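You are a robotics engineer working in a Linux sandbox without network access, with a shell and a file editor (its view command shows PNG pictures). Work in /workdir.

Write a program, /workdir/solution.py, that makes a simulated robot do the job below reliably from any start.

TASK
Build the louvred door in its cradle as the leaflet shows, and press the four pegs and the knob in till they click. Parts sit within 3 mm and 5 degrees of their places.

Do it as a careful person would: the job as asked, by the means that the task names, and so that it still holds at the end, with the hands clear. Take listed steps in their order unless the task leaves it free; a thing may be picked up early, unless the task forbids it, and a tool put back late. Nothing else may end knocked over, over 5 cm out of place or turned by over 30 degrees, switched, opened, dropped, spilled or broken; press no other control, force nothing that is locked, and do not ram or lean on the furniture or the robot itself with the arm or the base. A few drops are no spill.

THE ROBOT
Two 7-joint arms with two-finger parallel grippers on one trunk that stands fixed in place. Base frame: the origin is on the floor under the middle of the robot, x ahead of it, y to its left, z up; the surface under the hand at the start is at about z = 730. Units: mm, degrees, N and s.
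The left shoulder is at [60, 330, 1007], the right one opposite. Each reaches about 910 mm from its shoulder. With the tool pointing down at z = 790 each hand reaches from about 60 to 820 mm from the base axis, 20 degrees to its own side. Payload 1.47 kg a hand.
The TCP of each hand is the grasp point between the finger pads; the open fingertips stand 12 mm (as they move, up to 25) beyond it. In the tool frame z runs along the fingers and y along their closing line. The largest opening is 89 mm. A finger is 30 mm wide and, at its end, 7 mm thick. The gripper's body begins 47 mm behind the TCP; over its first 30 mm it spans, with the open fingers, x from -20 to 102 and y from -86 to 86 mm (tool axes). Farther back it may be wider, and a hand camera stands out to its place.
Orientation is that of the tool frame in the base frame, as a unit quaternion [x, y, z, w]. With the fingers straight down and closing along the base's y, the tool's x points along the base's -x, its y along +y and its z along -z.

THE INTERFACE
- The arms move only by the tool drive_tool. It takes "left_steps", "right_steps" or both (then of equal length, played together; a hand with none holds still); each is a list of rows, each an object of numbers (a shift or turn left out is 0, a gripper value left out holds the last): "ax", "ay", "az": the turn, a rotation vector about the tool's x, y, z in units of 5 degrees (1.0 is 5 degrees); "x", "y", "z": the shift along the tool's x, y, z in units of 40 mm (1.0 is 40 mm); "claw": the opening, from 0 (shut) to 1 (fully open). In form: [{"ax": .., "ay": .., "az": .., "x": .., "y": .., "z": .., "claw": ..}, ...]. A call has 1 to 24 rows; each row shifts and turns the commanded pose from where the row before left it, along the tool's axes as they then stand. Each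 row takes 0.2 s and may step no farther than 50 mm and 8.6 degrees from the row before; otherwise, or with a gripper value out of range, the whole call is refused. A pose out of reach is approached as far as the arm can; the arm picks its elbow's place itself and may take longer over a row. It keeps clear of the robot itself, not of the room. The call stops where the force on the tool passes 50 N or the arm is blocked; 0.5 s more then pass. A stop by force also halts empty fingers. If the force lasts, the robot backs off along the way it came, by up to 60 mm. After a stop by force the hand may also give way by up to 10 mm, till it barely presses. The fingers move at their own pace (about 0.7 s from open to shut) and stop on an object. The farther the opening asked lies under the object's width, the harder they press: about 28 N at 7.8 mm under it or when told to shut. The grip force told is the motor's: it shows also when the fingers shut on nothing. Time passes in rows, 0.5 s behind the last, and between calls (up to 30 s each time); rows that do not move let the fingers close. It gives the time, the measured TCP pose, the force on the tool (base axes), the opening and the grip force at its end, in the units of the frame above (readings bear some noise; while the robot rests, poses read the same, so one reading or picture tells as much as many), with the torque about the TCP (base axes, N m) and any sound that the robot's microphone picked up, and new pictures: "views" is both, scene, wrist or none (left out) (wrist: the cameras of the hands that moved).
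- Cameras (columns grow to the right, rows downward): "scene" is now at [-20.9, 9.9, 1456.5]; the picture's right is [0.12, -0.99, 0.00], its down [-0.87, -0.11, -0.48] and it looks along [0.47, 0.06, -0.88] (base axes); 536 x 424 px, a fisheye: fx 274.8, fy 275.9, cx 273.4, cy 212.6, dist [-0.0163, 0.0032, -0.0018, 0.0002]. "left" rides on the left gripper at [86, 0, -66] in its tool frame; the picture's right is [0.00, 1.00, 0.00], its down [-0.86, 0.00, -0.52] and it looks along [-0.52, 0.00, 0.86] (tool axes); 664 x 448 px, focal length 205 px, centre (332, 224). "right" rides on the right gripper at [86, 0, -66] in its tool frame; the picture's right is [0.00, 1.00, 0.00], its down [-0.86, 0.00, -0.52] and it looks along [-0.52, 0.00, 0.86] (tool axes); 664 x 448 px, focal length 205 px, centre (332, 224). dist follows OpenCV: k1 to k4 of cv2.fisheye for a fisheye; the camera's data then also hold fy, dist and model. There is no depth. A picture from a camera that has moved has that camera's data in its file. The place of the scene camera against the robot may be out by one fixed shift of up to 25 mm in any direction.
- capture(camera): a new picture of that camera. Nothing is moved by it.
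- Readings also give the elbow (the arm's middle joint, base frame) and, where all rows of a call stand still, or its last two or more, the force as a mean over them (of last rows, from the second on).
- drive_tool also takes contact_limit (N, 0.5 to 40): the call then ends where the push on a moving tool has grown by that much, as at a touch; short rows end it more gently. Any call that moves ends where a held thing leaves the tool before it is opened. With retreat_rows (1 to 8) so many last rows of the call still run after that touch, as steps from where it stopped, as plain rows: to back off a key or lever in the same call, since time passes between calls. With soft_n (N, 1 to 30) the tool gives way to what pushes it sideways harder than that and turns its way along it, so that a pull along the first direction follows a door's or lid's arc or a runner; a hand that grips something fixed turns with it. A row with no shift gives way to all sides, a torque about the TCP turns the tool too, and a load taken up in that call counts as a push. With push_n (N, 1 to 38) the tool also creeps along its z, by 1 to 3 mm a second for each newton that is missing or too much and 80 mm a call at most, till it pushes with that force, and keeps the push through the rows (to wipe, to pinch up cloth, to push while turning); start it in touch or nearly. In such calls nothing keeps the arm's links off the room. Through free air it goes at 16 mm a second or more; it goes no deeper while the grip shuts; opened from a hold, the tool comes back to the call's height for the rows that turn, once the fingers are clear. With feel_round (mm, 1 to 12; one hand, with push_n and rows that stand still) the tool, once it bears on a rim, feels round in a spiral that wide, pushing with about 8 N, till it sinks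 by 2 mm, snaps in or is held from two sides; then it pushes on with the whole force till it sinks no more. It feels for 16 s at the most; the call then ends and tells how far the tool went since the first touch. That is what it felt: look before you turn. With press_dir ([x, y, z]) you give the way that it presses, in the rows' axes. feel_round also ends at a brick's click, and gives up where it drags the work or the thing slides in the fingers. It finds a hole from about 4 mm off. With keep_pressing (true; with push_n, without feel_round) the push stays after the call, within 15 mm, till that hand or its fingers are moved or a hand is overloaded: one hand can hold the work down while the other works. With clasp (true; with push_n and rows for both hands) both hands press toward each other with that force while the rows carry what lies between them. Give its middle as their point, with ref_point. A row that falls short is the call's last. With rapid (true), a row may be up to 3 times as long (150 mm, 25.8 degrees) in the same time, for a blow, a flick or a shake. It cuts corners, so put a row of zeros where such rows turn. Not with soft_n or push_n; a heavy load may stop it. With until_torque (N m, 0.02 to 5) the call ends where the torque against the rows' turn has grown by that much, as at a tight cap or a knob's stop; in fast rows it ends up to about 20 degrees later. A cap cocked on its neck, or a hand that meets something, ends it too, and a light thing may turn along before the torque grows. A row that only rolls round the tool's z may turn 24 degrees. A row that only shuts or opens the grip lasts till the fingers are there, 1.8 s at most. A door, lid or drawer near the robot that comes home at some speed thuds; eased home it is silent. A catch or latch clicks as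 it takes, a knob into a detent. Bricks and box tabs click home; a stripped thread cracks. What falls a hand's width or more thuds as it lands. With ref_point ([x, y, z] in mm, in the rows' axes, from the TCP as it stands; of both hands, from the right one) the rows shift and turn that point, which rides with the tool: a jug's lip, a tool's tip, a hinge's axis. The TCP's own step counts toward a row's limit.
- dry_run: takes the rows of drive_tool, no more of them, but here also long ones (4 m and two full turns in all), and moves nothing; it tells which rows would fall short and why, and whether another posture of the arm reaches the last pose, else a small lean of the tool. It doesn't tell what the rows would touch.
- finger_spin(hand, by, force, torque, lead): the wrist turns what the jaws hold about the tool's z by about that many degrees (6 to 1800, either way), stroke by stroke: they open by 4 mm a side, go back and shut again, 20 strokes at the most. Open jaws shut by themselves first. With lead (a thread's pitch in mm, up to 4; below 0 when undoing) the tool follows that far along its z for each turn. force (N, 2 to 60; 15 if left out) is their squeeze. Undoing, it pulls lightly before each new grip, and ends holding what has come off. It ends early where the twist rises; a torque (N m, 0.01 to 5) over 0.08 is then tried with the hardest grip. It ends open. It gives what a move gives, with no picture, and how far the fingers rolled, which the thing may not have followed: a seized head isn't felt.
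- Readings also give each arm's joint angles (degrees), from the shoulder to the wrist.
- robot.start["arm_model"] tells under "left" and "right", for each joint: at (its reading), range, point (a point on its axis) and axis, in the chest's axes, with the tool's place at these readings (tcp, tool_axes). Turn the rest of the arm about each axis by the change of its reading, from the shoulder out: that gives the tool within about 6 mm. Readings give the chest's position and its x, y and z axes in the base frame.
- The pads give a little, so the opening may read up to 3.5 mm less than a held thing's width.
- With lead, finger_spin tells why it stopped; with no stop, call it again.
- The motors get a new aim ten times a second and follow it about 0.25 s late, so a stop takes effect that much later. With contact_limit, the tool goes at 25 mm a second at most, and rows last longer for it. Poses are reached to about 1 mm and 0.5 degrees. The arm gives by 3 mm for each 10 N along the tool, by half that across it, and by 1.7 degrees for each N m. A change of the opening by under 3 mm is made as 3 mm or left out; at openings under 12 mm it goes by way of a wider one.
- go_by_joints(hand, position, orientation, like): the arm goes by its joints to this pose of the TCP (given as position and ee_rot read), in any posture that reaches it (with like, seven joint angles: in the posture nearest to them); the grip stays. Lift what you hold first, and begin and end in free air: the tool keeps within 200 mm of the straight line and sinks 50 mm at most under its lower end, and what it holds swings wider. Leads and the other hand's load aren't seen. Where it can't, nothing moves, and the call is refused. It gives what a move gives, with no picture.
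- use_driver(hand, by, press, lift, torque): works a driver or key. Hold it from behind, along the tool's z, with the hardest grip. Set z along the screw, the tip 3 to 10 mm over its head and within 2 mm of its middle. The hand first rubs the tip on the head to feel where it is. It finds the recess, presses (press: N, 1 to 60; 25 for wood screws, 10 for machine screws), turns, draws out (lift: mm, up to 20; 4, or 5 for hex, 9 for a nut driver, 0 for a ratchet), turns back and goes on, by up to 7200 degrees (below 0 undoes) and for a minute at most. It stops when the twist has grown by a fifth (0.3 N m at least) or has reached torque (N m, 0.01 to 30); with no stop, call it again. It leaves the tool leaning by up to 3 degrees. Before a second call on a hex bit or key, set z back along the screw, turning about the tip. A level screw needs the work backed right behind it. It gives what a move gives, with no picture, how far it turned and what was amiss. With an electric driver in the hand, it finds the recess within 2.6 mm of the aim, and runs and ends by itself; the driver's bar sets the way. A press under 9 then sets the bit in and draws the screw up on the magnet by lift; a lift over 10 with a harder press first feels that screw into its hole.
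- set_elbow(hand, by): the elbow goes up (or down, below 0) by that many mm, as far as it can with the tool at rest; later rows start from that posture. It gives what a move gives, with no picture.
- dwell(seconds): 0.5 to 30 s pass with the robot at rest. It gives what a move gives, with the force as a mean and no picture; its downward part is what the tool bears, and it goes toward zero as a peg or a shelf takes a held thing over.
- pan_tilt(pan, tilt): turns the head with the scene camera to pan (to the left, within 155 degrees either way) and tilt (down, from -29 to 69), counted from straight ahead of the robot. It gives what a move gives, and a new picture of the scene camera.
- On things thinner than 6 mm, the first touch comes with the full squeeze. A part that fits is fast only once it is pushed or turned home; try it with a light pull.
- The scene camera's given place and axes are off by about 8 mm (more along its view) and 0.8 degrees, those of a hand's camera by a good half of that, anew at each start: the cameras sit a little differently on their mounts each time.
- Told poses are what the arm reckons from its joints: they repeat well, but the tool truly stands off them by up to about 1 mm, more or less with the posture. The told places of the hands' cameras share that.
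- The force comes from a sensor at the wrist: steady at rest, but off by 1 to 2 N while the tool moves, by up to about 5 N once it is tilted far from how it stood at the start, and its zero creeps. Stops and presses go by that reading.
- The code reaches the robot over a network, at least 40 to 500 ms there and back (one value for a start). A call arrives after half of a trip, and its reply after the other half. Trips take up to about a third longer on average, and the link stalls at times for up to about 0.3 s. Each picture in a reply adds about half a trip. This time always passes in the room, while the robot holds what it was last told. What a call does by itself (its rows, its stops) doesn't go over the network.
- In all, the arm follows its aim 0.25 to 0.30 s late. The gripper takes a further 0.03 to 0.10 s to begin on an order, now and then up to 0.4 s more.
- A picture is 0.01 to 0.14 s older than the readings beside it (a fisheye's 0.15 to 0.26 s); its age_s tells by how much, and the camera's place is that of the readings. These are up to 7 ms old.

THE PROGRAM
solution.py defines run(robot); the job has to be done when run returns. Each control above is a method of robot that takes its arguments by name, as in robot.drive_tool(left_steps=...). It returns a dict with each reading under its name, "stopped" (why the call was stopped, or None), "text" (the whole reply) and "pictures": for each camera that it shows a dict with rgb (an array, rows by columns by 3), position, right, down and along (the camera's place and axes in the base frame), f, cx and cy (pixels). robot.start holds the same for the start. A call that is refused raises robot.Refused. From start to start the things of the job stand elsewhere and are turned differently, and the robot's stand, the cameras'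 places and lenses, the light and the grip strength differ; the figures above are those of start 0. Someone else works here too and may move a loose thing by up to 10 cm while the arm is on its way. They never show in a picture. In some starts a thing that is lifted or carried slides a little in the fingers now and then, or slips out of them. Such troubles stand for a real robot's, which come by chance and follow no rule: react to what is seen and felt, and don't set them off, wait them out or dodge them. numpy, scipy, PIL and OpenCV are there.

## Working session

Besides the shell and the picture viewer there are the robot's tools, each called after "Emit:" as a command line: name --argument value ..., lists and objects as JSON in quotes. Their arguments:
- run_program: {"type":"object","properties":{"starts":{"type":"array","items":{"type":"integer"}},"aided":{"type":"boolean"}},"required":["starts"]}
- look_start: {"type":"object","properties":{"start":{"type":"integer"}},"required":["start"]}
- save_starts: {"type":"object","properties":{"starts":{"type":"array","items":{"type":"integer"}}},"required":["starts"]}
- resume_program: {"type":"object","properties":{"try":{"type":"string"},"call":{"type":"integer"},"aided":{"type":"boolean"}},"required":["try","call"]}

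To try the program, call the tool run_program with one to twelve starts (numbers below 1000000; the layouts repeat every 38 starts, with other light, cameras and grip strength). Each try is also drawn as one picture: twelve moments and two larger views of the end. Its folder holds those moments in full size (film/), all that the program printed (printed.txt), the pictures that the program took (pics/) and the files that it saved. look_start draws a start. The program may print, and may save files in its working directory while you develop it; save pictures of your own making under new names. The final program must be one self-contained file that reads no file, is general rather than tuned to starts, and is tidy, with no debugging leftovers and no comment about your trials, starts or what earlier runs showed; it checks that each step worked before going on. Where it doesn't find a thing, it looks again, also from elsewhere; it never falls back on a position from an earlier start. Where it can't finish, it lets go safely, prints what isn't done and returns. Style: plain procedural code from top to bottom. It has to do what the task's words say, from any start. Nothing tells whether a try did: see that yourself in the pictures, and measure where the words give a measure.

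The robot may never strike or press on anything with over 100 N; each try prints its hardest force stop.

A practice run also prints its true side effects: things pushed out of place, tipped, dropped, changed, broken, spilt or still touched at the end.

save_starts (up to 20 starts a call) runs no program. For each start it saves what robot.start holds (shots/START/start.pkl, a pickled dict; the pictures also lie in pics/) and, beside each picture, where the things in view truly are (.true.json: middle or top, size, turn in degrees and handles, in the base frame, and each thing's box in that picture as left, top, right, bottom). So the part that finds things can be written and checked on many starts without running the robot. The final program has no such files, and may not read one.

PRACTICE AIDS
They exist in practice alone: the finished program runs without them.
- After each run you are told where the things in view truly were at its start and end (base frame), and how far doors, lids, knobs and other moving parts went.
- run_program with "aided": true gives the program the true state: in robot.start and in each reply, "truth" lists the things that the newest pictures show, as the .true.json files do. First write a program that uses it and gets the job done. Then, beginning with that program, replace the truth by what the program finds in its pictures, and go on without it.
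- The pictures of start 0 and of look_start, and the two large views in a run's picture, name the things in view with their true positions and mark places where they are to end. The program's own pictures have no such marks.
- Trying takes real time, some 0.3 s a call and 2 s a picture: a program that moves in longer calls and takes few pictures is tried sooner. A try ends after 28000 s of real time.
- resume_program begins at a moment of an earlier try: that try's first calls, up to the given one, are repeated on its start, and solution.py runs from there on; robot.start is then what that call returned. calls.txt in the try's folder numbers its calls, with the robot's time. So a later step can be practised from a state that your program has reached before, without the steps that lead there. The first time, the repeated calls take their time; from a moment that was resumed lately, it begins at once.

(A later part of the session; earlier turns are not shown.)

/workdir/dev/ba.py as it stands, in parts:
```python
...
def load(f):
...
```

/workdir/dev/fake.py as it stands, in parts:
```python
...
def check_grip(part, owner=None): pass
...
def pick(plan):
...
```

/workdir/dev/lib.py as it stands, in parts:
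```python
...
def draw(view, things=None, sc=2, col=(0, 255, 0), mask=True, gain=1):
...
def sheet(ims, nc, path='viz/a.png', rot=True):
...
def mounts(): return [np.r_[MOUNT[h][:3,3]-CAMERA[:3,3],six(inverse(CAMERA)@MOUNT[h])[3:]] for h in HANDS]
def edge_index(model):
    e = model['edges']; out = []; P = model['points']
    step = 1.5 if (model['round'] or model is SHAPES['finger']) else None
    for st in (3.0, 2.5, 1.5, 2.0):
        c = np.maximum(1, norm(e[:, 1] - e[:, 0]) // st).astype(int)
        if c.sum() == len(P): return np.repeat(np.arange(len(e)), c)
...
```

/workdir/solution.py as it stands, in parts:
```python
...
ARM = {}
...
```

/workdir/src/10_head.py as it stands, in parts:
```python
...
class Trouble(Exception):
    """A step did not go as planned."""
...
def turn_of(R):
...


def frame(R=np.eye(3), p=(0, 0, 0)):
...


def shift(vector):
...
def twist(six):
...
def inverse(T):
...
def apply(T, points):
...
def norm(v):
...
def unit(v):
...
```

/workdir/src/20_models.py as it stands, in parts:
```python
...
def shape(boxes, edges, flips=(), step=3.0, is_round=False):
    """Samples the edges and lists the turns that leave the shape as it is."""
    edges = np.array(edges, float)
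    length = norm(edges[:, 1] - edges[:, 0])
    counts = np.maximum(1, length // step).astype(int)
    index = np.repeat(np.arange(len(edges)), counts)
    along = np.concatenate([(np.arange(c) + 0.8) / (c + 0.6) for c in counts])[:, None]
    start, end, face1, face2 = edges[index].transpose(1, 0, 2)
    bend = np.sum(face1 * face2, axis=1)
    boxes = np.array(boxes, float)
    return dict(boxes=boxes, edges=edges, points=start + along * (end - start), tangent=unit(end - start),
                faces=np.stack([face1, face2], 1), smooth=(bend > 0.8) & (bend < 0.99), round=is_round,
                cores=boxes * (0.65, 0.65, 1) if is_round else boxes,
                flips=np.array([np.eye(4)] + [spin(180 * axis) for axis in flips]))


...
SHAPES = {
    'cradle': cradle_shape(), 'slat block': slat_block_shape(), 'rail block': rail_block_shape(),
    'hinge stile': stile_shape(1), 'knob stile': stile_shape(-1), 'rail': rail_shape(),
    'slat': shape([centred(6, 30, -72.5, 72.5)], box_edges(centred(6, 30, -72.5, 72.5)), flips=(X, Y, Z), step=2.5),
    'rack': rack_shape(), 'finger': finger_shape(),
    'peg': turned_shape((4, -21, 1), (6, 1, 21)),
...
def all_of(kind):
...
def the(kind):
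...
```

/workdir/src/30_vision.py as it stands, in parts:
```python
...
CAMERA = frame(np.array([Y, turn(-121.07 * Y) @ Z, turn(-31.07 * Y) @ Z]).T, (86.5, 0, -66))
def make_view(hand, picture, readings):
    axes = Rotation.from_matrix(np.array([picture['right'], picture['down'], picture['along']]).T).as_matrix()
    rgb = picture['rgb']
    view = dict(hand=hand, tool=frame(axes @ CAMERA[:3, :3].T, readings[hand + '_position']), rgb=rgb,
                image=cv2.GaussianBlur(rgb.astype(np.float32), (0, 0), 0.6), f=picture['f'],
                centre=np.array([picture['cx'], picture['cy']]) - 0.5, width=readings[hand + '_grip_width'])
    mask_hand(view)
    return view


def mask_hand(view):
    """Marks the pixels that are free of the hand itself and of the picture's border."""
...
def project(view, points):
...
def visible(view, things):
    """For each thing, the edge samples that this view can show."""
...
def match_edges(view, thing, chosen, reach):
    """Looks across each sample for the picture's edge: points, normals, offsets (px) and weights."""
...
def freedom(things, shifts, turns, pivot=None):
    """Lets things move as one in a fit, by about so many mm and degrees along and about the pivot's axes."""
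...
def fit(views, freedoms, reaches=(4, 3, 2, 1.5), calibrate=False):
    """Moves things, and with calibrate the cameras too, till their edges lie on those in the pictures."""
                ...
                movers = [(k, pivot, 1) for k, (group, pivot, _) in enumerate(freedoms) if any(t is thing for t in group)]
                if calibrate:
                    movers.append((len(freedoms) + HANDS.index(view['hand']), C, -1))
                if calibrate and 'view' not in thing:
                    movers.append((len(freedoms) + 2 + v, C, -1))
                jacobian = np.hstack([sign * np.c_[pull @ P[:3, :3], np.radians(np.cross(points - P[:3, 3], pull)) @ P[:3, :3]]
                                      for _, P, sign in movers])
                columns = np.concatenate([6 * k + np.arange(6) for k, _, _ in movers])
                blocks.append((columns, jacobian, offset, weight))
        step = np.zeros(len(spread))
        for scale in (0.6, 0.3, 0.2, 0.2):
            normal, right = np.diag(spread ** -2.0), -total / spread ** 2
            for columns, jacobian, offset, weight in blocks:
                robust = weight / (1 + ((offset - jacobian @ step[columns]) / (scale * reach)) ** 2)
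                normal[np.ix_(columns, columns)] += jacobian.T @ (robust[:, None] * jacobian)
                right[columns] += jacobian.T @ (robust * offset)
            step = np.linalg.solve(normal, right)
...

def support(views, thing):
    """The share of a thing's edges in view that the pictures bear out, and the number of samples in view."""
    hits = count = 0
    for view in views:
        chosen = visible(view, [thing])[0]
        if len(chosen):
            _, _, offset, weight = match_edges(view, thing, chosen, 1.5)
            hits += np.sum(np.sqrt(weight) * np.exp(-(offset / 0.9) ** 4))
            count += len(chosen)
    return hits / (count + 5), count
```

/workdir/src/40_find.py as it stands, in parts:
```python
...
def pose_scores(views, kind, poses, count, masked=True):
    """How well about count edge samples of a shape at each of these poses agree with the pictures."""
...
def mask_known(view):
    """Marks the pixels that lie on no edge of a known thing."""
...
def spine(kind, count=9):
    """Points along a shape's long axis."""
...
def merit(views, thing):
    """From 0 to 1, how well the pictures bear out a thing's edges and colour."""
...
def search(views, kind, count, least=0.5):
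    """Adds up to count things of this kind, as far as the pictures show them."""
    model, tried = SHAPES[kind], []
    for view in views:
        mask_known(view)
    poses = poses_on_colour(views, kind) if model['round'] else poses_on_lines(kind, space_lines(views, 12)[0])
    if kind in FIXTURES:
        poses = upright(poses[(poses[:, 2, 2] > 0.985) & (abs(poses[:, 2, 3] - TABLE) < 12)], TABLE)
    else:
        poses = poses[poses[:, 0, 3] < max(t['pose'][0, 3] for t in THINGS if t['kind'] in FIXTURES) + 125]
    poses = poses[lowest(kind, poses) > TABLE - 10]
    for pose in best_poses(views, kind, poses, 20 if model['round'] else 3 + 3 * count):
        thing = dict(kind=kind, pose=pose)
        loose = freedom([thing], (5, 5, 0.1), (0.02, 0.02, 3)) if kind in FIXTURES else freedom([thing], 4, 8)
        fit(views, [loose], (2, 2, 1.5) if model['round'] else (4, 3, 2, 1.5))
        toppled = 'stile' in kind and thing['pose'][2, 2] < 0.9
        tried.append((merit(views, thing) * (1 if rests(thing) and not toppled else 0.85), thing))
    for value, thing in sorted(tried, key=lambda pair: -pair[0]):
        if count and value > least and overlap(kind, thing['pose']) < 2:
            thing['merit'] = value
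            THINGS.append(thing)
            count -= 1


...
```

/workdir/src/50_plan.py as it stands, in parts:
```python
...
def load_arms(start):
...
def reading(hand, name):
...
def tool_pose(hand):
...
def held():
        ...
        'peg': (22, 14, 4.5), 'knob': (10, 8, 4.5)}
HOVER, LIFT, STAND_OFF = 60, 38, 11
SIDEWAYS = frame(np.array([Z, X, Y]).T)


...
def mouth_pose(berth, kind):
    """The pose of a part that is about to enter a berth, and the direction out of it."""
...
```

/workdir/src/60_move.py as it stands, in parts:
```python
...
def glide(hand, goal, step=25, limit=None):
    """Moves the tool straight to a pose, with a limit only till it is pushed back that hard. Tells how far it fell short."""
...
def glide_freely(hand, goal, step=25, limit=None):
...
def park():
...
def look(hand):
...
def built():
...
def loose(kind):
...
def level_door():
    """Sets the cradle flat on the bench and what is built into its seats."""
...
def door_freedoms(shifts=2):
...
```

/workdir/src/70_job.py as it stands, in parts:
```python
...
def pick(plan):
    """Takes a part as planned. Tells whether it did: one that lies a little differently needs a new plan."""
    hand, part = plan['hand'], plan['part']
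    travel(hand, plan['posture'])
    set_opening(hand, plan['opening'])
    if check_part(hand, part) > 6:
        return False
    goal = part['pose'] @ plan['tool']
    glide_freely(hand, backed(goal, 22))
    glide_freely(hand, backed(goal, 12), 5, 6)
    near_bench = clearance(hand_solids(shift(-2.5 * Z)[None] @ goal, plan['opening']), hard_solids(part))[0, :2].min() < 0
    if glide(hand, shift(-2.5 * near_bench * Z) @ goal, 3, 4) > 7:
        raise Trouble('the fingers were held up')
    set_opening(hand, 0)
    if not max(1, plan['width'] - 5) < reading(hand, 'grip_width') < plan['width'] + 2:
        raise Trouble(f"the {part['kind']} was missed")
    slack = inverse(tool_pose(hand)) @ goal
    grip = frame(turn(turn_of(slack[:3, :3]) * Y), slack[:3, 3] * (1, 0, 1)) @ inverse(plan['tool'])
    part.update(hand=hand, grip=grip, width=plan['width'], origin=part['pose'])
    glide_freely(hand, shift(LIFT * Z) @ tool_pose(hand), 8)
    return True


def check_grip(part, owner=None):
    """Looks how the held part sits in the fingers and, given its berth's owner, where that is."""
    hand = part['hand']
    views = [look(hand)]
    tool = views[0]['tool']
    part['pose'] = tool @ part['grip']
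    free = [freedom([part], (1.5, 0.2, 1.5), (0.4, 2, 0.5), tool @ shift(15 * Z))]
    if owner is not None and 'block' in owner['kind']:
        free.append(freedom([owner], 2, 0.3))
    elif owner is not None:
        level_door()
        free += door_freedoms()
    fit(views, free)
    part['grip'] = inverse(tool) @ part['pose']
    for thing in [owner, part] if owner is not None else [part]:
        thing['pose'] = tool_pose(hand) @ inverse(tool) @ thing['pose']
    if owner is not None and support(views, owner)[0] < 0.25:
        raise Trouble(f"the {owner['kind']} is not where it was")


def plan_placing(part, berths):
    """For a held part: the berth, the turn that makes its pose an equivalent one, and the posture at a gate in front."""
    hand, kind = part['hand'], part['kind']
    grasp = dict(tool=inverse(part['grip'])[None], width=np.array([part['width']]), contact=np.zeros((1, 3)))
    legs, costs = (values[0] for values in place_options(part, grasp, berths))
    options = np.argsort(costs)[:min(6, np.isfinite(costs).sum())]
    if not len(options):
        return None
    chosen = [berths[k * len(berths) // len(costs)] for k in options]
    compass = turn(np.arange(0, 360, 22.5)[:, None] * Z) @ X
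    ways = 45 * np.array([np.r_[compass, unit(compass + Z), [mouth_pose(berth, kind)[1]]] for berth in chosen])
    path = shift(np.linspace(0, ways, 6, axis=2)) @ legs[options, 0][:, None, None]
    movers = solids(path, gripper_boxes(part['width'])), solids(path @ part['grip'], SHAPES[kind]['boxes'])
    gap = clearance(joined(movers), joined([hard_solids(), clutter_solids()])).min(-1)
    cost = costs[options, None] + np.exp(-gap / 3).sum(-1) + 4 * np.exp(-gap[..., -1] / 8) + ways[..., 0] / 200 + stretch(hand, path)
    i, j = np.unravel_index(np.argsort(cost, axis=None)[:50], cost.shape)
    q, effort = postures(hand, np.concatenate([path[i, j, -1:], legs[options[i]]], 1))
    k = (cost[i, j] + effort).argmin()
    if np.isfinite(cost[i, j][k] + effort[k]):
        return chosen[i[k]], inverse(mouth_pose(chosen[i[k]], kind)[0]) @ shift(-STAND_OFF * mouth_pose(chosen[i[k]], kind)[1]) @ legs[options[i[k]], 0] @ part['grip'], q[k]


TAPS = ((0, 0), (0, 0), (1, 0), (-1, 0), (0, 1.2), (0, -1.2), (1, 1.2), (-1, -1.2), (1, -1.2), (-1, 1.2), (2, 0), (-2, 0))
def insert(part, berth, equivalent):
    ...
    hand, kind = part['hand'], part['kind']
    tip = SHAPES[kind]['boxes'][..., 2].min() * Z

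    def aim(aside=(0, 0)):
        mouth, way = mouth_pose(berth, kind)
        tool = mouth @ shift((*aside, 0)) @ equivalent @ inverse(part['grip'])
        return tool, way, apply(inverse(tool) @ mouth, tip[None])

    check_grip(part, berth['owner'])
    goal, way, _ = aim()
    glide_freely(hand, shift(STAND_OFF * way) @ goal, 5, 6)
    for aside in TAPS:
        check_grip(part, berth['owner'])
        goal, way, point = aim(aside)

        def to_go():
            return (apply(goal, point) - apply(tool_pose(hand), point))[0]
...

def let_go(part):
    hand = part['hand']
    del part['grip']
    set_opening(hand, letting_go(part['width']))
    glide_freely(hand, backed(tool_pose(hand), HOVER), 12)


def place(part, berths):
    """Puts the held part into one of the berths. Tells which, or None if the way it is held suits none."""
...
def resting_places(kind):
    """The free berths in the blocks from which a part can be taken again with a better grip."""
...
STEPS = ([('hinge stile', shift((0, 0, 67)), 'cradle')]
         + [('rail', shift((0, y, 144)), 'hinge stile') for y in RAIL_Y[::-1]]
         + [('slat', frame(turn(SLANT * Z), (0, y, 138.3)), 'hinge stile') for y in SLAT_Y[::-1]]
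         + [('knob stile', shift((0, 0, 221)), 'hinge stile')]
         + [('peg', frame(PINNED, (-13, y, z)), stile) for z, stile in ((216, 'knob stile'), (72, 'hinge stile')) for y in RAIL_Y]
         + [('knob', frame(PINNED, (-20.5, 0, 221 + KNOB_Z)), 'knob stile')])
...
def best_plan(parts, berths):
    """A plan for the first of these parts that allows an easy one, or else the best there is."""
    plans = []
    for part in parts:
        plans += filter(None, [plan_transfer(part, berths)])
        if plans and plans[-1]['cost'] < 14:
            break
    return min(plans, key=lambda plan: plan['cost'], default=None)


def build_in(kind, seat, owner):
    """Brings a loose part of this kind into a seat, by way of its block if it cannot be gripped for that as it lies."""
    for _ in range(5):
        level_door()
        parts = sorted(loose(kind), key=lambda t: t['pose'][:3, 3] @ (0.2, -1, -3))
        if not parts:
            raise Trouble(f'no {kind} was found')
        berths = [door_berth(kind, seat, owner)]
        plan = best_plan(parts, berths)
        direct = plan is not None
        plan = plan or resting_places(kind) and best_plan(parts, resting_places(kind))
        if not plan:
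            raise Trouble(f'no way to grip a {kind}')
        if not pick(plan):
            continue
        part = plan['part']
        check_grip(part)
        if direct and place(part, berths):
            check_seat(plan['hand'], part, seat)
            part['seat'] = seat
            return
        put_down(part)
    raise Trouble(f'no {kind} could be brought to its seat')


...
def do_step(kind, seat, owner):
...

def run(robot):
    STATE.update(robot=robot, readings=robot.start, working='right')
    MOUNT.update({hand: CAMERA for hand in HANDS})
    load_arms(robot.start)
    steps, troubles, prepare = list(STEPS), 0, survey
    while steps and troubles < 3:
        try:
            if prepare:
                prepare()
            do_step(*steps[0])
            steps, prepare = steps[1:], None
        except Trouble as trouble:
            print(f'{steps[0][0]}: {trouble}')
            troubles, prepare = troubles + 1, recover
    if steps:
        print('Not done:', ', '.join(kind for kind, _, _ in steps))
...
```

```bash
cd /workdir; python - <<'E'
s=open('src/70_job.py').read()
s=s.replace('''        plan = best_plan(parts, berths)
        direct = plan is not None
        plan = plan or resting_places(kind) and best_plan(parts, resting_places(kind))
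        if not plan:
            raise Trouble(f'no way to grip a {kind}')
        if not pick(plan):
            continue
        part = plan['part']
        check_grip(part)
        if direct and place(part, berths):
''','''        plan = direct = best_plan(parts, berths)
        if (not direct or direct['cost'] > EASY) and resting_places(kind):
            staged = best_plan(parts, resting_places(kind))
            plan = staged if staged and (not direct or staged['cost'] + 5 < direct['cost']) else direct
        if not plan:
            raise Trouble(f'no way to grip a {kind}')
        if not pick(plan):
            continue
        part = plan['part']
        check_grip(part)
        if plan is direct and place(part, berths):
''')
s=s.replace("plans[-1]['cost'] < 14","plans[-1]['cost'] < EASY")
open('src/70_job.py','w').write(s)
s=open('src/50_plan.py').read()
s=s.replace("HOVER, LIFT, STAND_OFF = 60, 38, 11\n","HOVER, LIFT, STAND_OFF = 60, 38, 11\nEASY = 12       # a plan that costs less than this is taken without looking for a better one\n")
open('src/50_plan.py','w').write(s)
E
cat > dev/tail.py <<'E'


# ================= development logging
import pickle, copy, time, traceback, os
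np.set_printoptions(precision=1, suppress=True, linewidth=200)
_out = open('out.txt', 'w'); _log = open('log.pkl', 'wb'); D = dict(n=0, tag='', looks=0)
def note(*a, end=' '): _out.write(' '.join(map(str, a)) + end); _out.flush()
def print(*a): note('\n!!', *a, f"@{D['n']}", end='\n')
def fmt(v): return '(' + ' '.join(f'{x:.1f}' for x in np.ravel(v)) + ')'
def six(T): return np.r_[T[:3, 3], turn_of(T[:3, :3])]
def tilt_of(T): return f"{np.degrees(np.arccos(np.clip(-T[2,2],-1,1))):.0f}"
def _wrap(f):
    name = f.__name__[1:]; inner = globals()[name]
    globals()[name] = lambda *a, **k: f(inner, *a, **k)
@_wrap
def _command(inner, name, **k):
    D['n'] += 1
    try: return inner(name, **k)
    finally:
        r = STATE['readings']; st = r.get('stopped')
        for l in r['text'].split('\n'):
            if 'heard' in l: note('<' + l[:40] + '>')
        if st and 'changed by as much' not in st: note(f"[stop@{D['n']} {st[:60]}]")
        if r.get('truth'): D['truth'] = r['truth']
@_wrap
def _look(inner, hand):
    v = inner(hand); D['view'] = v; D['looks'] += 1
    pickle.dump(dict(n=D['n'], tag=D['tag'], hand=hand, tool=v['tool'], width=v['width'], f=v['f'], centre=v['centre'], told=tool_pose(hand), png=cv2.imencode('.png', v['rgb'])[1],
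                     mount=dict(MOUNT), grey=dict(GREY), things=copy.deepcopy(THINGS), truth=STATE['readings'].get('truth')), _log); _log.flush()
    return v
def stock(): return ' '.join(f"{k[:7]}:{len(all_of(k))}" for k in COUNTS if len(all_of(k)) != COUNTS[k])
@_wrap
def _survey(inner):
    D['tag'] = 'survey'; t = time.process_time(); inner(); note(f"survey t={STATE['readings']['clock']:.0f} cpu={time.process_time()-t:.0f} cradle{fmt(the('cradle')['pose'][:2,3])}", stock(), end='\n')
@_wrap
def _survey_closely(inner, kind):
    D['tag'] = 'close'; inner(kind); note('close', stock(), [int(100 * t.get('merit', 0)) for t in loose(kind)])
@_wrap
def _pick(inner, plan):
    p = plan['part']; D['tag'] = 'pick ' + p['kind']
    note(f"| {plan['hand'][0].upper()} c{plan['cost']:.0f} w{plan['width']:.0f} t{tilt_of(p['pose']@plan['tool'])}>{tilt_of(plan['place'])}")
    r = inner(plan); note(f"g{reading(plan['hand'],'grip_width'):.1f}" if r else 'replan'); return r
@_wrap
def _check_part(inner, hand, part):
    try: d = inner(hand, part); note(f"d{d:.1f}"); return d
    finally: note(f"m{100*merit([D['view']], part):.0f}@{D['n']}")
@_wrap
def _check_grip(inner, part, owner=None):
    D['tag'] = 'grip ' + part['kind']; g = part['grip']
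    try: inner(part, owner)
    finally:
        d = six(shift(-15 * Z) @ part['grip'] @ inverse(g) @ shift(15 * Z)) if 'grip' in part else np.zeros(6)
        if abs(d).max() > 1: note('h' + fmt(d[[0, 2, 4]]))
        m = support([D['view']], part)[0]
        if m < 0.55: note(f"s{100*m:.0f}@{D['n']}")
@_wrap
def _insert(inner, part, berth, eq):
    D['ins'] = (part, berth, eq); inner(part, berth, eq)
@_wrap
def _glide(inner, hand, goal, step=25, limit=None):
    r = inner(hand, goal, step, limit)
    if step == 2 and held():
        part, berth, eq = D['ins']; mouth, way = mouth_pose(berth, part['kind']); tip = SHAPES[part['kind']]['boxes'][..., 2].min() * Z
        e = apply(inverse(mouth) @ part['pose'] @ inverse(eq), tip[None])[0] - tip
        note(f"T{fmt(e * (1, 1, -1))}")
    elif r > 3: note(f"short{r:.0f}@{D['n']}")
    return r
@_wrap
def _check_seat(inner, hand, part, seat):
    D['tag'] = 'seat ' + part['kind']
    try: d = inner(hand, part, seat); note(f"p{d:.1f}"); return d
    finally: note(f"m{100*merit([D['view']], part):.0f}@{D['n']}")
@_wrap
def _press_home(inner, part):
    note('| press'); inner(part)
@_wrap
def _set_opening(inner, hand, width):
    r = inner(hand, width)
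    if width == 0 and reading(hand, 'grip_width') > 44: note(f"{hand[0].upper()} t{tilt_of(tool_pose(hand))} w{reading(hand, 'grip_width'):.1f}")
    return r
@_wrap
def _do_step(inner, kind, seat, owner):
    k = [i for i, s in enumerate(STEPS) if s[1] is seat][0]
    pickle.dump((THINGS, CLUTTER, MOUNT, GREY, {a: b for a, b in STATE.items() if a != 'robot' and a != 'readings'}, ARM, k), open(f"state{D['n']}.pkl", 'wb'))
    note(f"{k} {kind[:7]}@{D['n']}"); inner(kind, seat, owner); note(f"t={STATE['readings']['clock']:.0f}", end='\n')
@_wrap
def _run(inner, robot):
    t = time.time()
    try:
        if RESUME:
            T, C, M, G, S, A, k = pickle.load(open(RESUME, 'rb')); THINGS[:] = T; CLUTTER[:] = C; MOUNT.update(M); GREY.update(G); STATE.update(S); ARM.update(A)
            for p in built(): p['seat'] = [s[1] for s in STEPS if np.allclose(s[1], p['seat'], atol=2)][0]
            D['n'] = int(RESUME.split('state')[1][:-4]); STATE.update(robot=robot, readings=robot.start); work(STEPS[k:UPTO], None)
        else:
            del STEPS[UPTO:]; inner(robot)
    except Exception: note(traceback.format_exc()[-700:])
    note(f"end t={STATE['readings']['clock']:.0f} real={time.time()-t:.0f} cpu={time.process_time():.0f} looks={D['looks']}", end='\n')
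E
cat > dev/build.py <<'E'
import sys, glob
s = ''.join(open(f).read() for f in sorted(glob.glob('/workdir/src/*.py')))
a = dict(x.split('=') for x in sys.argv[2:])
if sys.argv[1:2] == ['dev']:
    s += f"\nRESUME = {a.get('resume')!r}; UPTO = {a.get('upto', 99)}\n" + open('/workdir/dev/tail.py').read()
    if 'extra' in a: s += open(a['extra']).read()
compile(s, 'solution.py', 'exec'); open('/workdir/solution.py', 'w').write(s)
E
python - <<'E'
s=open('/workdir/src/70_job.py').read()
i=s.index('def run(robot)')
s=s[:i]+'''def work(steps, prepare):
    troubles = 0
    while steps and troubles < 3:
        try:
            if prepare:
                prepare()
            do_step(*steps[0])
            steps, prepare = steps[1:], None
        except Trouble as trouble:
            print(f'{steps[0][0]}: {trouble}')
            troubles, prepare = troubles + 1, recover
    if steps:
        print('Not done:', ', '.join(kind for kind, _, _ in steps))
    park()


def run(robot):
    STATE.update(robot=robot, readings=robot.start, working='right')
    MOUNT.update({hand: CAMERA for hand in HANDS})
    load_arms(robot.start)
    work(STEPS, survey)
'''
open('/workdir/src/70_job.py','w').write(s)
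s=open('/workdir/src/40_find.py').read()
s=s.replace('''    model, tried = SHAPES[kind], []
    for view in views:
        mask_known(view)
    poses = poses_on''','''    if count < 1:
        return
    model, tried = SHAPES[kind], []
    for view in views:
        mask_known(view)
    poses = poses_on''')
open('/workdir/src/40_find.py','w').write(s)
E
python dev/build.py dev upto=5
```

```text
(no output)
```

Emit:
run_program --starts '[0]' --aided true

```text
start 0: the program ran to its end; ended at 687 s after 480 calls; force stops 0; side effects: none; picture: runs/021_start0/film.png
truly, at the start (base frame, mm): hinge stile middle [377.0, 256.0, 763.0], turned -80.0 degrees; knob stile middle [310.0, 244.0, 763.0], turned -80.0 degrees; tenoned rail middle [390.0, -70.0, 820.0], turned -90.0 degrees; tenoned rail middle [401.0, -232.0, 814.0], turned -127.0 degrees; louvre slat middle [482.0, -51.0, 808.0], turned -87.0 degrees; louvre slat middle [485.0, -111.0, 808.0], turned -87.0 degrees; louvre slat middle [488.0, -171.0, 808.0], turned -87.0 degrees; louvre slat middle [552.0, -48.0, 808.0], turned -87.0 degrees; louvre slat middle [555.0, -108.0, 808.0], turned -87.0 degrees; louvre slat middle [558.0, -168.0, 808.0], turned -87.0 degrees; louvre slat middle [622.0, -45.0, 808.0], turned -87.0 degrees; louvre slat middle [625.0, -105.0, 808.0], turned -87.0 degrees; louvre slat middle [628.0, -165.0, 808.0], turned -87.0 degrees; walnut peg middle [276.0, -133.0, 736.0], turned -87.0 degrees; walnut peg middle [279.0, -60.0, 736.0], turned -83.0 degrees; walnut peg middle [320.0, -110.0, 759.0], turned 90.0 degrees
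truly, at the end (base frame, mm): hinge stile middle [495.0, 210.0, 797.0], turned -90.0 degrees; knob stile middle [310.0, 244.0, 763.0], turned -80.0 degrees; tenoned rail middle [495.0, 360.0, 874.0], turned 90.0 degrees; tenoned rail middle [495.0, 61.0, 874.0], turned -90.0 degrees; louvre slat middle [495.0, 323.0, 868.0], turned -55.0 degrees; louvre slat middle [485.0, -111.0, 808.0], turned -87.0 degrees; louvre slat middle [488.0, -171.0, 808.0], turned -87.0 degrees; louvre slat middle [495.0, 295.0, 868.0], turned -55.0 degrees; louvre slat middle [555.0, -108.0, 808.0], turned -87.0 degrees; louvre slat middle [558.0, -168.0, 808.0], turned -87.0 degrees; louvre slat middle [622.0, -45.0, 808.0], turned -87.0 degrees; louvre slat middle [625.0, -105.0, 808.0], turned -87.0 degrees; louvre slat middle [628.0, -165.0, 808.0], turned -87.0 degrees; walnut peg middle [276.0, -133.0, 736.0], turned -87.0 degrees; walnut peg middle [279.0, -60.0, 736.0], turned -83.0 degrees; walnut peg middle [312.0, -229.0, 736.0], turned -172.0 degrees
```

```bash
cd /workdir; cat runs/021_start0/out.txt
```

```text
survey t=54 cpu=19 cradle(494.8 210.1) peg:2
0 hinge s@35 | R c5 w28 t15>15 d1.0 m81@39 g28.0 T(0.2 0.2 6.3) h(-0.3 -0.1 1.9) T(0.2 1.3 6.4) h(-0.1 -0.1 1.3) T(0.4 0.1 6.5) h(-0.2 -0.1 1.3) T(-0.1 1.1 6.4) h(-0.2 -0.1 1.7) T(0.8 2.3 6.5) h(-0.2 -0.0 1.4) T(0.3 -1.8 7.0) h(-0.2 -0.1 1.7) T(0.7 1.5 6.0) h(-0.2 -0.1 1.8) T(-0.4 -1.3 6.4) h(-0.1 -0.1 1.6) T(0.7 -0.7 12.3) p-1.1 m84@108 t=170
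1 rail@108 | L c6 w40 t15>15 d0.7 m78@113 g40.0 T(-0.2 0.3 15.7) p-2.4 m57@132 t=210
2 rail@132 | L c4 w40 t15>15 d1.6 m71@136 g40.0 T(-0.2 0.6 15.9) p-1.8 m52@155 t=246
3 slat@155 | L c5 w6 t0>0 d1.2 m75@159 g6.0 T(-0.3 0.4 10.2) p-1.1 m74@178 t=279
4 slat@178 | L c5 w6 t0>0 d1.8 m74@182 g6.0 T(0.6 0.2 1.9) T(-0.7 -0.4 1.8) T(1.5 0.3 2.5) T(-0.3 0.2 1.6) T(0.3 1.0 2.1) T(0.2 -0.6 2.1) T(2.1 1.7 2.1) T(-0.5 -1.0 2.5) T(1.2 -0.9 3.0) T(-0.8 1.1 2.7) T(2.0 -0.2 3.1) T(-1.2 -0.2 3.2) 
!! slat: the slat would not go in @270
T(0.2 -0.1 2.7) s50@282 T(0.2 -0.3 2.7) T(0.1 0.3 2.9) T(-1.6 0.5 2.5) T(-0.3 1.4 2.8) T(-0.1 -0.8 2.7) T(0.9 0.9 2.5) T(-1.0 -1.4 2.5) T(1.0 -0.8 2.4) T(-1.1 1.3 2.3) T(1.8 -0.0 1.8) h(-0.3 0.0 -1.1) T(-2.5 0.3 1.9) 
!! slat: the slat would not go in @354
T(-0.3 -0.4 2.2) T(-0.2 0.1 2.4) T(0.3 -0.3 2.2) T(-1.6 0.8 2.1) T(-0.2 2.2 1.9) T(-0.4 -1.6 4.3) T(0.2 1.0 1.9) T(-1.0 -2.0 11.0) survey t=629 cpu=10 cradle(494.6 210.1) 
4 slat@450 | L c5 w6 t0>0 d0.9 m80@455 g6.0 T(0.7 -0.1 3.4) T(-0.2 0.4 11.1) p-1.4 m87@479 t=684
end t=687 real=983 cpu=40 looks=95
```

```bash
cd /workdir; cat >> dev/lib.py <<'E'
def load_log(run):
    out = []
    with open(glob.glob(f'runs/{run}*/log.pkl')[0], 'rb') as f:
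        while True:
            try: out.append(pickle.load(f))
            except Exception: return out
def entry(L, n): return min(L, key=lambda e: abs(e['n'] - n))
def restore(e):
    import copy
    MOUNT.update(e['mount']); GREY.update(e['grey']); THINGS[:] = copy.deepcopy(e['things'])
    rgb = cv2.imdecode(e['png'], 1)
    v = dict(hand=e['hand'], tool=e['tool'].copy(), rgb=rgb, image=cv2.GaussianBlur(rgb.astype(np.float32), (0, 0), 0.6), f=e['f'], centre=e['centre'], width=e['width'])
    mask_hand(v); STATE['readings'] = {e['hand'] + '_position': e['told'][:3, 3], e['hand'] + '_ee_rot': Rotation.from_matrix(e['told'][:3, :3]).as_quat(), e['hand'] + '_grip_width': e['width']}
    globals()['look'] = lambda hand: v
    return v
def zoom(view, point, half=60, sc=5, things=None, gain=1.2):
    im = draw(view, things, sc=sc, mask=False, gain=gain); c = (project(view, point) * sc).astype(int); h = half * sc
    im = cv2.copyMakeBorder(im, h, h, h, h, cv2.BORDER_CONSTANT); c = np.clip(c, 0, np.array(im.shape[1::-1]) - 2 * h)
    return im[c[1]:c[1] + 2 * h, c[0]:c[0] + 2 * h]
E
cat > dev/v1.py <<'E'
exec(open('dev/lib.py').read())
L=load_log('021'); print([(e['n'],e['tag']) for e in L if 150<e['n']<215])
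ims=[]
for n in (168,192,198):
    e=entry(L,n); v=restore(e); p=held()[0]; check_grip(p,the('hinge stile'))
    print(n,six(p['grip']),six(the('hinge stile')['pose']),six(inverse(e['told'])@e['tool']))
    ims.append(zoom(v,apply(p['pose'],np.array([[0,0,-40.]]))[0],60,5))
print(mounts())
sheet(ims,3)
E
python dev/v1.py
```

```text
[(155, 'seat rail'), (159, 'pick slat'), (165, 'grip slat'), (168, 'grip slat'), (170, 'grip slat'), (178, 'seat slat'), (182, 'pick slat'), (188, 'grip slat'), (191, 'grip slat'), (193, 'grip slat'), (200, 'grip slat'), (207, 'grip slat'), (214, 'grip slat')]
168 [ -13.79    0.13   66.23 -127.17 -127.19    0.51] [495.08 209.36 797.94  -0.15   0.    -0.13] [ 0.    0.    0.   -0.02 -0.17 -0.06]
192 [-15.13  -0.23  67.58 126.86 126.85   1.38] [495.15 210.04 797.91   0.07  -0.07  -0.16] [ 0.    0.    0.   -0.16 -0.05 -0.1 ]
198 [-17.49  -0.14  67.41 126.02 125.98   2.88] [495.03 209.81 798.     0.01   0.1   -0.12] [ 0.    0.    0.   -0.07 -0.05 -0.13]
[array([-6.74,  3.81,  6.87, -0.31, -0.13, -0.58]), array([-2.94,  1.83, -2.93,  0.08,  0.4 ,  0.14])]
```

View /workdir/viz/a.png

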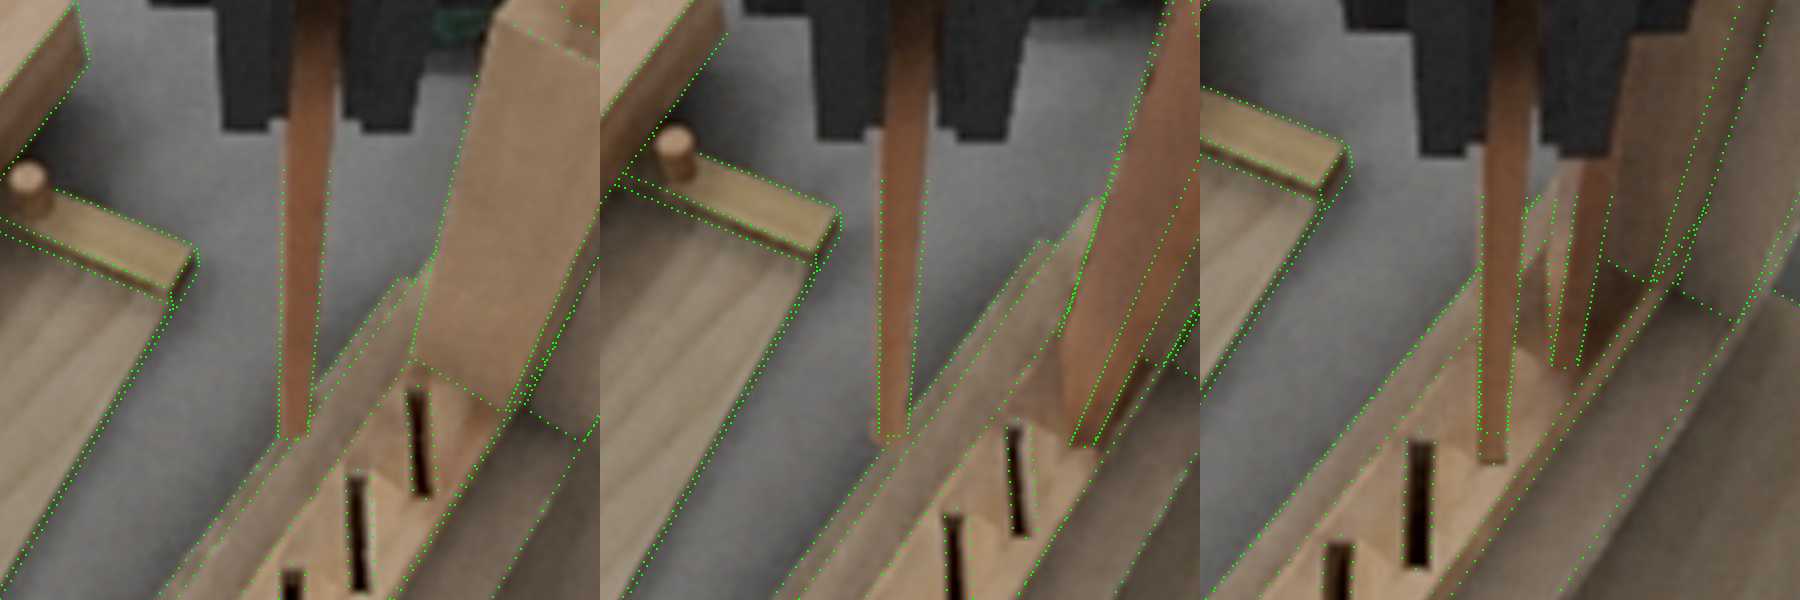

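```bash
cd /workdir; python - <<'E'
s=open('src/20_models.py').read()
s=s.replace('''    """Samples the edges and lists the turns that leave the shape as it is."""''','''    """Samples the edges and lists the turns that leave the shape as it is. The samples of one edge err together."""''')
s=s.replace('''    counts = np.maximum(1, length // step).astype(int)
''','''    counts = np.maximum(np.where(length < 5, 1, 3), length // step).astype(int)
    weights = 1 / (0.1 + 0.02 * counts * np.where(length < 5, 16, 1))
''')
s=s.replace('''tangent=unit(end - start),
''','''tangent=unit(end - start), weight=weights[index],
''')
open('src/20_models.py','w').write(s)
s=open('src/30_vision.py').read()
s=s.replace("blocks.append((columns, jacobian, offset, weight))","blocks.append((columns, jacobian, offset, weight * SHAPES[thing['kind']]['weight'][chosen]))")
open('src/30_vision.py','w').write(s)
s=open('dev/lib.py').read()
s=s.replace("c = np.maximum(1, norm(e[:, 1] - e[:, 0]) // st).astype(int)","ln = norm(e[:, 1] - e[:, 0]); c = np.maximum(np.where(ln < 5, 1, 3), ln // st).astype(int)")
open('dev/lib.py','w').write(s)
E
cat > dev/v2.py <<'E'
exec(open('dev/lib.py').read())
L=load_log('021'); g=None
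for e in L:
    if not (186<e['n']<300): continue
    v=restore(e); p=held()[0]
    if g is None: g=g0=p['grip']
    p['grip']=g; own=the('hinge stile') if e['n']<270 else the('slat block'); check_grip(p,own if e['n']>188 else None); g=p['grip']
    foot=[x for x in apply(g,np.array([[0,0,72.5],[0,0,-72.5]]))]; foot.sort(key=lambda x:x[2])
    print(e['n'],foot[0],foot[1],six(own['pose']))
E
python dev/v2.py
```

```text
188 [-15.31   0.03  -4.85] [ -9.19  -0.44 140.02] [494.59 209.92 797.     0.     0.    -0.03]
191 [-15.65   0.02  -4.3 ] [-14.55  -0.44 140.69] [495.21 209.97 797.33   0.12  -0.16  -0.22]
193 [-14.82  -0.03  -4.82] [-12.39  -0.13 140.16] [494.95 209.45 797.75  -0.09   0.08  -0.11]
200 [-15.02  -0.06  -4.69] [-13.3    0.01 140.3 ] [495.04 209.63 797.47   0.03   0.07  -0.18]
207 [-15.53  -0.08  -4.39] [-14.86   0.11 140.61] [495.15 209.61 797.96  -0.04   0.07  -0.07]
214 [-15.64  -0.14  -4.36] [-14.96   0.4  140.64] [495.15 209.84 797.53  -0.01  -0.02  -0.07]
221 [-15.36  -0.14  -4.59] [-14.95   0.1  140.41] [495.09 209.88 797.45  -0.     0.06  -0.09]
228 [-15.04  -0.21  -4.79] [-14.96   0.43 140.21] [495.17 209.79 797.67  -0.02   0.08  -0.04]
235 [-15.25  -0.2   -4.66] [-15.03   0.09 140.34] [495.15 209.93 797.41   0.1    0.06  -0.09]
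242 [-15.17  -0.23  -4.67] [-15.01   0.37 140.33] [494.99 209.47 797.32  -0.07   0.14  -0.03]
247 [-15.62  -0.23  -4.31] [-15.13   0.16 140.69] [495.06 209.56 797.88  -0.03   0.12   0.  ]
254 [-15.65  -0.28  -4.35] [-15.42   0.46 140.65] [495.23 209.51 797.7   -0.05   0.05  -0.07]
259 [-15.77  -0.27  -4.26] [-15.45   0.17 140.74] [495.18 209.6  797.78  -0.02   0.07  -0.01]
264 [-14.98  -0.32  -4.89] [-15.62   0.53 140.11] [495.31 209.74 797.49   0.05   0.02  -0.1 ]
273 [-16.68  -0.36  -3.93] [-15.49   0.46 141.06] [ 554.52 -108.87  730.08    0.06   -0.12 -177.44]
275 [-16.8   -0.26  -3.83] [-15.29  -0.46 141.17] [ 554.2  -109.    730.07   -0.07   -0.15 -177.46]
282 [-17.26  -0.22  -3.81] [-14.82  -0.51 141.16] [ 554.05 -108.63  730.15   -0.14   -0.15 -177.44]
289 [-17.04  -0.28  -3.79] [-15.91  -0.05 141.2 ] [ 554.15 -108.76  730.04   -0.04   -0.13 -177.44]
296 [-16.87  -0.31  -3.9 ] [-16.05   0.04 141.1 ] [ 554.04 -109.07  730.05   -0.05   -0.24 -177.55]
```

```bash
cd /workdir; cat > dev/v2.py <<'E'
exec(open('dev/lib.py').read())
L=load_log('021'); g=None; ims=[]
for e in L:
    if not (186<e['n']<215): continue
    v=restore(e); p=held()[0]
    if g is None: g=g0=p['grip']
    p['grip']=g; own=the('hinge stile'); check_grip(p,own if e['n']>188 else None); g=p['grip']
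    foot=[x for x in apply(p['pose'],np.array([[0,0,72.5],[0,0,-72.5]]))]; foot.sort(key=lambda x:x[2])
    ims.append(zoom(v,foot[0],20,7))
sheet(ims,6); print(apply(g0,np.array([[0,0,72.5],[0,0,-72.5]])))
E
python dev/v2.py
```

```text
[[-13.51   0.    -5.19]
 [-13.97   0.   139.81]]
```

View /workdir/viz/a.png

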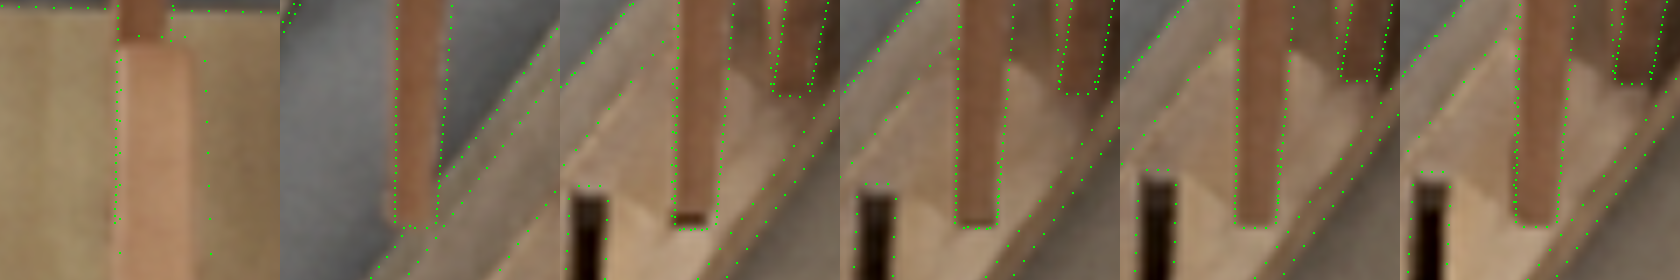

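```bash
cd /workdir; python - <<'E'
s=open('src/30_vision.py').read()
i=s.index('def support')
s=s[:i]+'''def support(views, thing):
    """The share of a thing's edges in view that the pictures bear out."""
    hits, total = 0, 5
    for view in views:
        chosen = visible(view, [thing])[0]
        if len(chosen):
            _, _, offset, contrast = match_edges(view, thing, chosen, 1.5)
            weight = np.sqrt(SHAPES[thing['kind']]['weight'][chosen])
            hits += np.sum(weight * np.sqrt(contrast) * np.exp(-(offset / 0.9) ** 4))
            total += weight.sum()
    return hits / total
'''
open('src/30_vision.py','w').write(s)
import re,glob
for f in glob.glob('src/*.py')+['dev/tail.py']:
    s=open(f).read(); s2=re.sub(r"(support\((?:[^()]|\([^()]*\))*\))\[0\]",r"\1",s); open(f,'w').write(s2)
s=open('src/70_job.py').read()
i=s.index('def check_grip'); j=s.index('def plan_placing')
s=s[:i]+'''SLIDES = np.array([(x, 0, z, 0, angle, 0) for x in range(-8, 9, 2) for z in range(-8, 13, 2) for angle in np.arange(-30, 31, 1.5)])


def check_grip(part, view):
    """Works out how the held part sits in the fingers, from the pictures since it last slid there."""
    tool, pads = view['tool'], shift(15 * Z)

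    def fitted(grip, views, freeness):
        part['pose'] = tool @ grip
        loose_grip = freedom([part], (freeness, 0.2, freeness), (0.3, 0.6 * freeness, 0.4), tool @ pads)
        fit([dict(v, tool=tool) for v in views], [loose_grip], (3, 2, 1.5))
        return inverse(tool) @ part['pose'], support([view], part)

    part['views'] = part['views'][-2:] + [view]
    grip, value = fitted(part['gripped'], part['views'], 1)
    slid = pads @ twist(SLIDES) @ inverse(pads) @ grip
    scores = pose_scores([view], part['kind'], tool @ slid, 80, False) * (1 - norm(SLIDES) / 200)
    slid, slid_value = fitted(slid[scores.argmax()], [view], 2)
    if slid_value > value + 0.12:
        grip, part['gripped'], part['views'] = slid, slid, [view]
    part.update(grip=grip, pose=tool @ grip)


def check_aim(part, owner):
    """Looks where a berth's owner stands against the held part."""
    view = look(part['hand'])
    check_grip(part, view)
    level_door()
    fit([view], [freedom([owner], 2, 0.3)] if 'block' in owner['kind'] else door_freedoms())
    if support([view], owner) < 0.25:
        raise Trouble(f"the {owner['kind']} is not where it was")


'''+s[j:]
s=s.replace("part.update(hand=hand, grip=grip, width=plan['width'], origin=part['pose'])","part.update(hand=hand, grip=grip, gripped=grip, views=[], width=plan['width'], origin=part['pose'])")
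s=s.replace("check_grip(part, berth['owner'])","check_aim(part, berth['owner'])")
s=s.replace("        check_grip(part)\n","        check_grip(part, look(plan['hand']))\n")
i=s.index('TAPS ='); j=s.index('def let_go')
s=s[:i]+'''TAPS = ((0, 0), (0, 0), (0, 1.6), (0, -1.6), (1.1, 0), (-1.1, 0), (1.1, -1.6), (-1.1, 1.6), (1.1, 1.6), (-1.1, -1.6), (0, 3.2), (0, -3.2))


def line_up(hand, goal, way, corners):
    """Brings the corners of a held part's leading end in line with where they are at the goal, just short of it."""
    for height in (7, 5, 3.5, 2.5, 1.5):
        errors = apply(goal, corners) - apply(tool_pose(hand), corners)
        if height < 5 and norm(np.cross(errors, way)).max() < 0.45:
            break
        askew = norm(np.cross(errors - errors.mean(0), way)).max() > 0.25
        glide(hand, shift(height * way) @ (goal if askew or height == 7 else shift(errors.mean(0)) @ tool_pose(hand)))


def insert(part, berth, equivalent):
    """Lines the held part up by eye and feels it into its berth, a little aside each time that it strikes the rim."""
    hand, kind = part['hand'], part['kind']
    low, high = min(SHAPES[kind]['boxes'], key=lambda box: box[0, 2])
    for aside in (None,) + TAPS:
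        check_aim(part, berth['owner'])
        mouth, way = mouth_pose(berth, kind)
        goal = mouth @ shift((*(aside or (0, 0)), 0)) @ equivalent @ inverse(part['grip'])
        if aside is None:
            glide_freely(hand, shift(STAND_OFF * way) @ goal, 5, 6)
            continue
        corners = apply(inverse(equivalent @ inverse(part['grip'])), np.array([low, [*high[:2], low[2]]]))

        def depth():
            return np.mean(apply(goal, corners) - apply(tool_pose(hand), corners), 0) @ way

        line_up(hand, goal, way, corners)
        glide(hand, shift((depth() - berth['push'] - 2) * way) @ tool_pose(hand), 2, FITS[kind][2])
        if depth() > berth['push'] - 2.5:
            return
        glide(hand, shift((depth() + STAND_OFF) * way) @ tool_pose(hand), 8)
    raise Trouble(f'the {kind} would not go in')


'''+s[j:]
s=s.replace("    del part['grip']\n    set_opening","    del part['grip'], part['views']\n    set_opening")
s=s.replace("troubles < 3","troubles < 2")
open('src/70_job.py','w').write(s)
s=open('src/30_vision.py').read()
s=s.replace('''    axes = Rotation.from_matrix(np.array([picture['right'], picture['down'], picture['along']]).T).as_matrix()
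    rgb = picture['rgb']
    view = dict(hand=hand, tool=frame(axes @ CAMERA[:3, :3].T, readings[hand + '_position']), rgb=rgb,''','''    rgb = picture['rgb']
    view = dict(hand=hand, tool=tool_pose(hand, readings), rgb=rgb,''')
open('/tmp/x','w').write(s)
s=open('dev/tail.py').read()
i=s.index("@_wrap\ndef _check_grip"); j=s.index("@_wrap\ndef _insert")
s=s[:i]+'''@_wrap
def _check_grip(inner, part, view):
    g = part['grip']; g0 = part['gripped']; inner(part, view)
    d = six(shift(-15 * Z) @ part['grip'] @ inverse(g) @ shift(15 * Z))
    if part['gripped'] is not g0: note('SLID' + fmt(d[[0, 2, 4]]) + f"@{D['n']}")
    elif abs(d).max() > 1.2: note('h' + fmt(d[[0, 2, 4]]))
    m = support([view], part)
    if m < 0.45: note(f"s{100*m:.0f}@{D['n']}")
@_wrap
def _line_up(inner, hand, goal, way, corners):
    D['line'] = (goal, way, corners); inner(hand, goal, way, corners); D['line'] = None
_ctl = open('ctl.txt', 'w')
'''+s[j:]
s=s.replace('''        note(f"T{fmt(e * (1, 1, -1))}")
''','''        note(f"T{fmt(e * (1, 1, -1))}" + (fmt(six(inverse(mouth) @ part['pose'] @ inverse(eq))[3:]) if 'stile' in part['kind'] else ''))
    elif D.get('line'):
        G, way, c = D['line']; e = apply(tool_pose(hand), c) - apply(G, c)
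        _ctl.write(f"{held()[0]['kind'][:4]} {hand} {e.mean(0)@way:.1f} {norm(np.cross(e.mean(0),way)):.2f} {norm(np.cross(e-e.mean(0),way)).max():.2f} {norm(six(inverse(G)@tool_pose(hand))[3:]):.2f}\\n"); _ctl.flush()
''')
s=s.replace("things=copy.deepcopy(THINGS)","things=copy.deepcopy([{a: b for a, b in t.items() if a != 'views'} for t in THINGS])")
s=s.replace("    p = plan['part']; D['tag'] = 'pick ' + p['kind']","    p = plan['part']; D['tag'] = 'pick ' + p['kind']")
s=s.replace("r = inner(plan); note(","r = inner(plan); D['tag'] = 'grip ' + p['kind']; note(")
open('dev/tail.py','w').write(s)
E
grep -n "support(" src/*.py dev/tail.py | cut -c1-150
cat > dev/v3.py <<'E'
exec(open('dev/lib.py').read())
L=load_log('021'); g=None; d=[]
for e in L:
    d.append(six(inverse(e['told'])@e['tool'])[3:])
    if not (186<e['n']<250 or 40<e['n']<70): continue
    v=restore(e); p=held()[0]
    if g is None or g['kind']!=p['kind']: g=dict(kind=p['kind'],gripped=p['grip'],views=[])
    p.update(g); check_grip(p,v); g={k:p[k] for k in g}
    foot=[x for x in apply(p['grip'],spine(p['kind'],50)[[0,-1]])]; foot.sort(key=lambda x:x[2])
    print(e['n'],foot[0],foot[1],len(g['views']),support([v],p).round(2))
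print(np.mean(d,0),np.std(d,0))
E
python dev/v3.py
```

```text
src/30_vision.py:172:def support(views, thing):
src/40_find.py:256:    edges = support(views, thing)
src/60_move.py:142:            if support(views, fixture) < 0.55:
src/70_job.py:54:        return inverse(tool) @ part['pose'], support([view], part)
src/70_job.py:72:    if support([view], owner) < 0.25:
dev/tail.py:53:    m = support([view], part)
45 [-161.41   -0.25  -14.61] [161.2    0.25  68.76] 1 0.94
47 [-161.39   -0.2   -14.65] [161.19   0.26  68.79] 2 0.94
49 [-161.4    -0.18  -14.62] [161.21   0.29  68.74] 3 0.95
54 [-162.5    -0.02   -9.45] [162.66   0.22  63.29] 1 0.94
61 [-162.71    0.17   -7.99] [163.15   0.05  61.54] 2 0.83
67 [-163.73   -0.07   -2.49] [164.31   0.24  55.93] 1 0.96
188 [-13.5    0.01  -3.52] [-13.97  -0.48 138.58] 1 0.74
191 [-13.41  -0.    -3.66] [-14.49  -0.43 138.44] 2 0.74
193 [-12.44  -0.03  -4.25] [-12.38  -0.25 137.85] 3 0.71
200 [-12.57  -0.04  -4.19] [-13.03  -0.06 137.91] 3 0.8
207 [-12.52  -0.04  -4.23] [-13.11   0.07 137.87] 3 0.71
214 [-13.14  -0.06  -3.87] [-14.58   0.16 138.23] 3 0.73
221 [-13.07  -0.08  -3.92] [-14.63   0.18 138.17] 3 0.79
228 [-12.97  -0.1   -4.01] [-14.66   0.32 138.08] 3 0.73
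235 [-12.89  -0.08  -4.08] [-14.7    0.17 138.01] 3 0.83
242 [-12.84  -0.06  -4.11] [-14.72   0.29 137.97] 3 0.79
247 [-13.25  -0.05  -3.77] [-14.85   0.14 138.32] 3 0.82
[-0.02 -0.07 -0.04] [0.08 0.06 0.05]
```

```bash
cd /workdir; python - <<'E'
s=open('src/70_job.py').read()
s=s.replace("part['views'] = part['views'][-2:] + [view]","part['views'] = part['views'][:2] + part['views'][2:][-1:] + [view]")
s=s.replace("if slid_value > value + 0.12:","if slid_value > value + max(0.06, 0.4 * (1 - value)):")
open('src/70_job.py','w').write(s)
E
python dev/build.py dev
```

```text
(no output)
```

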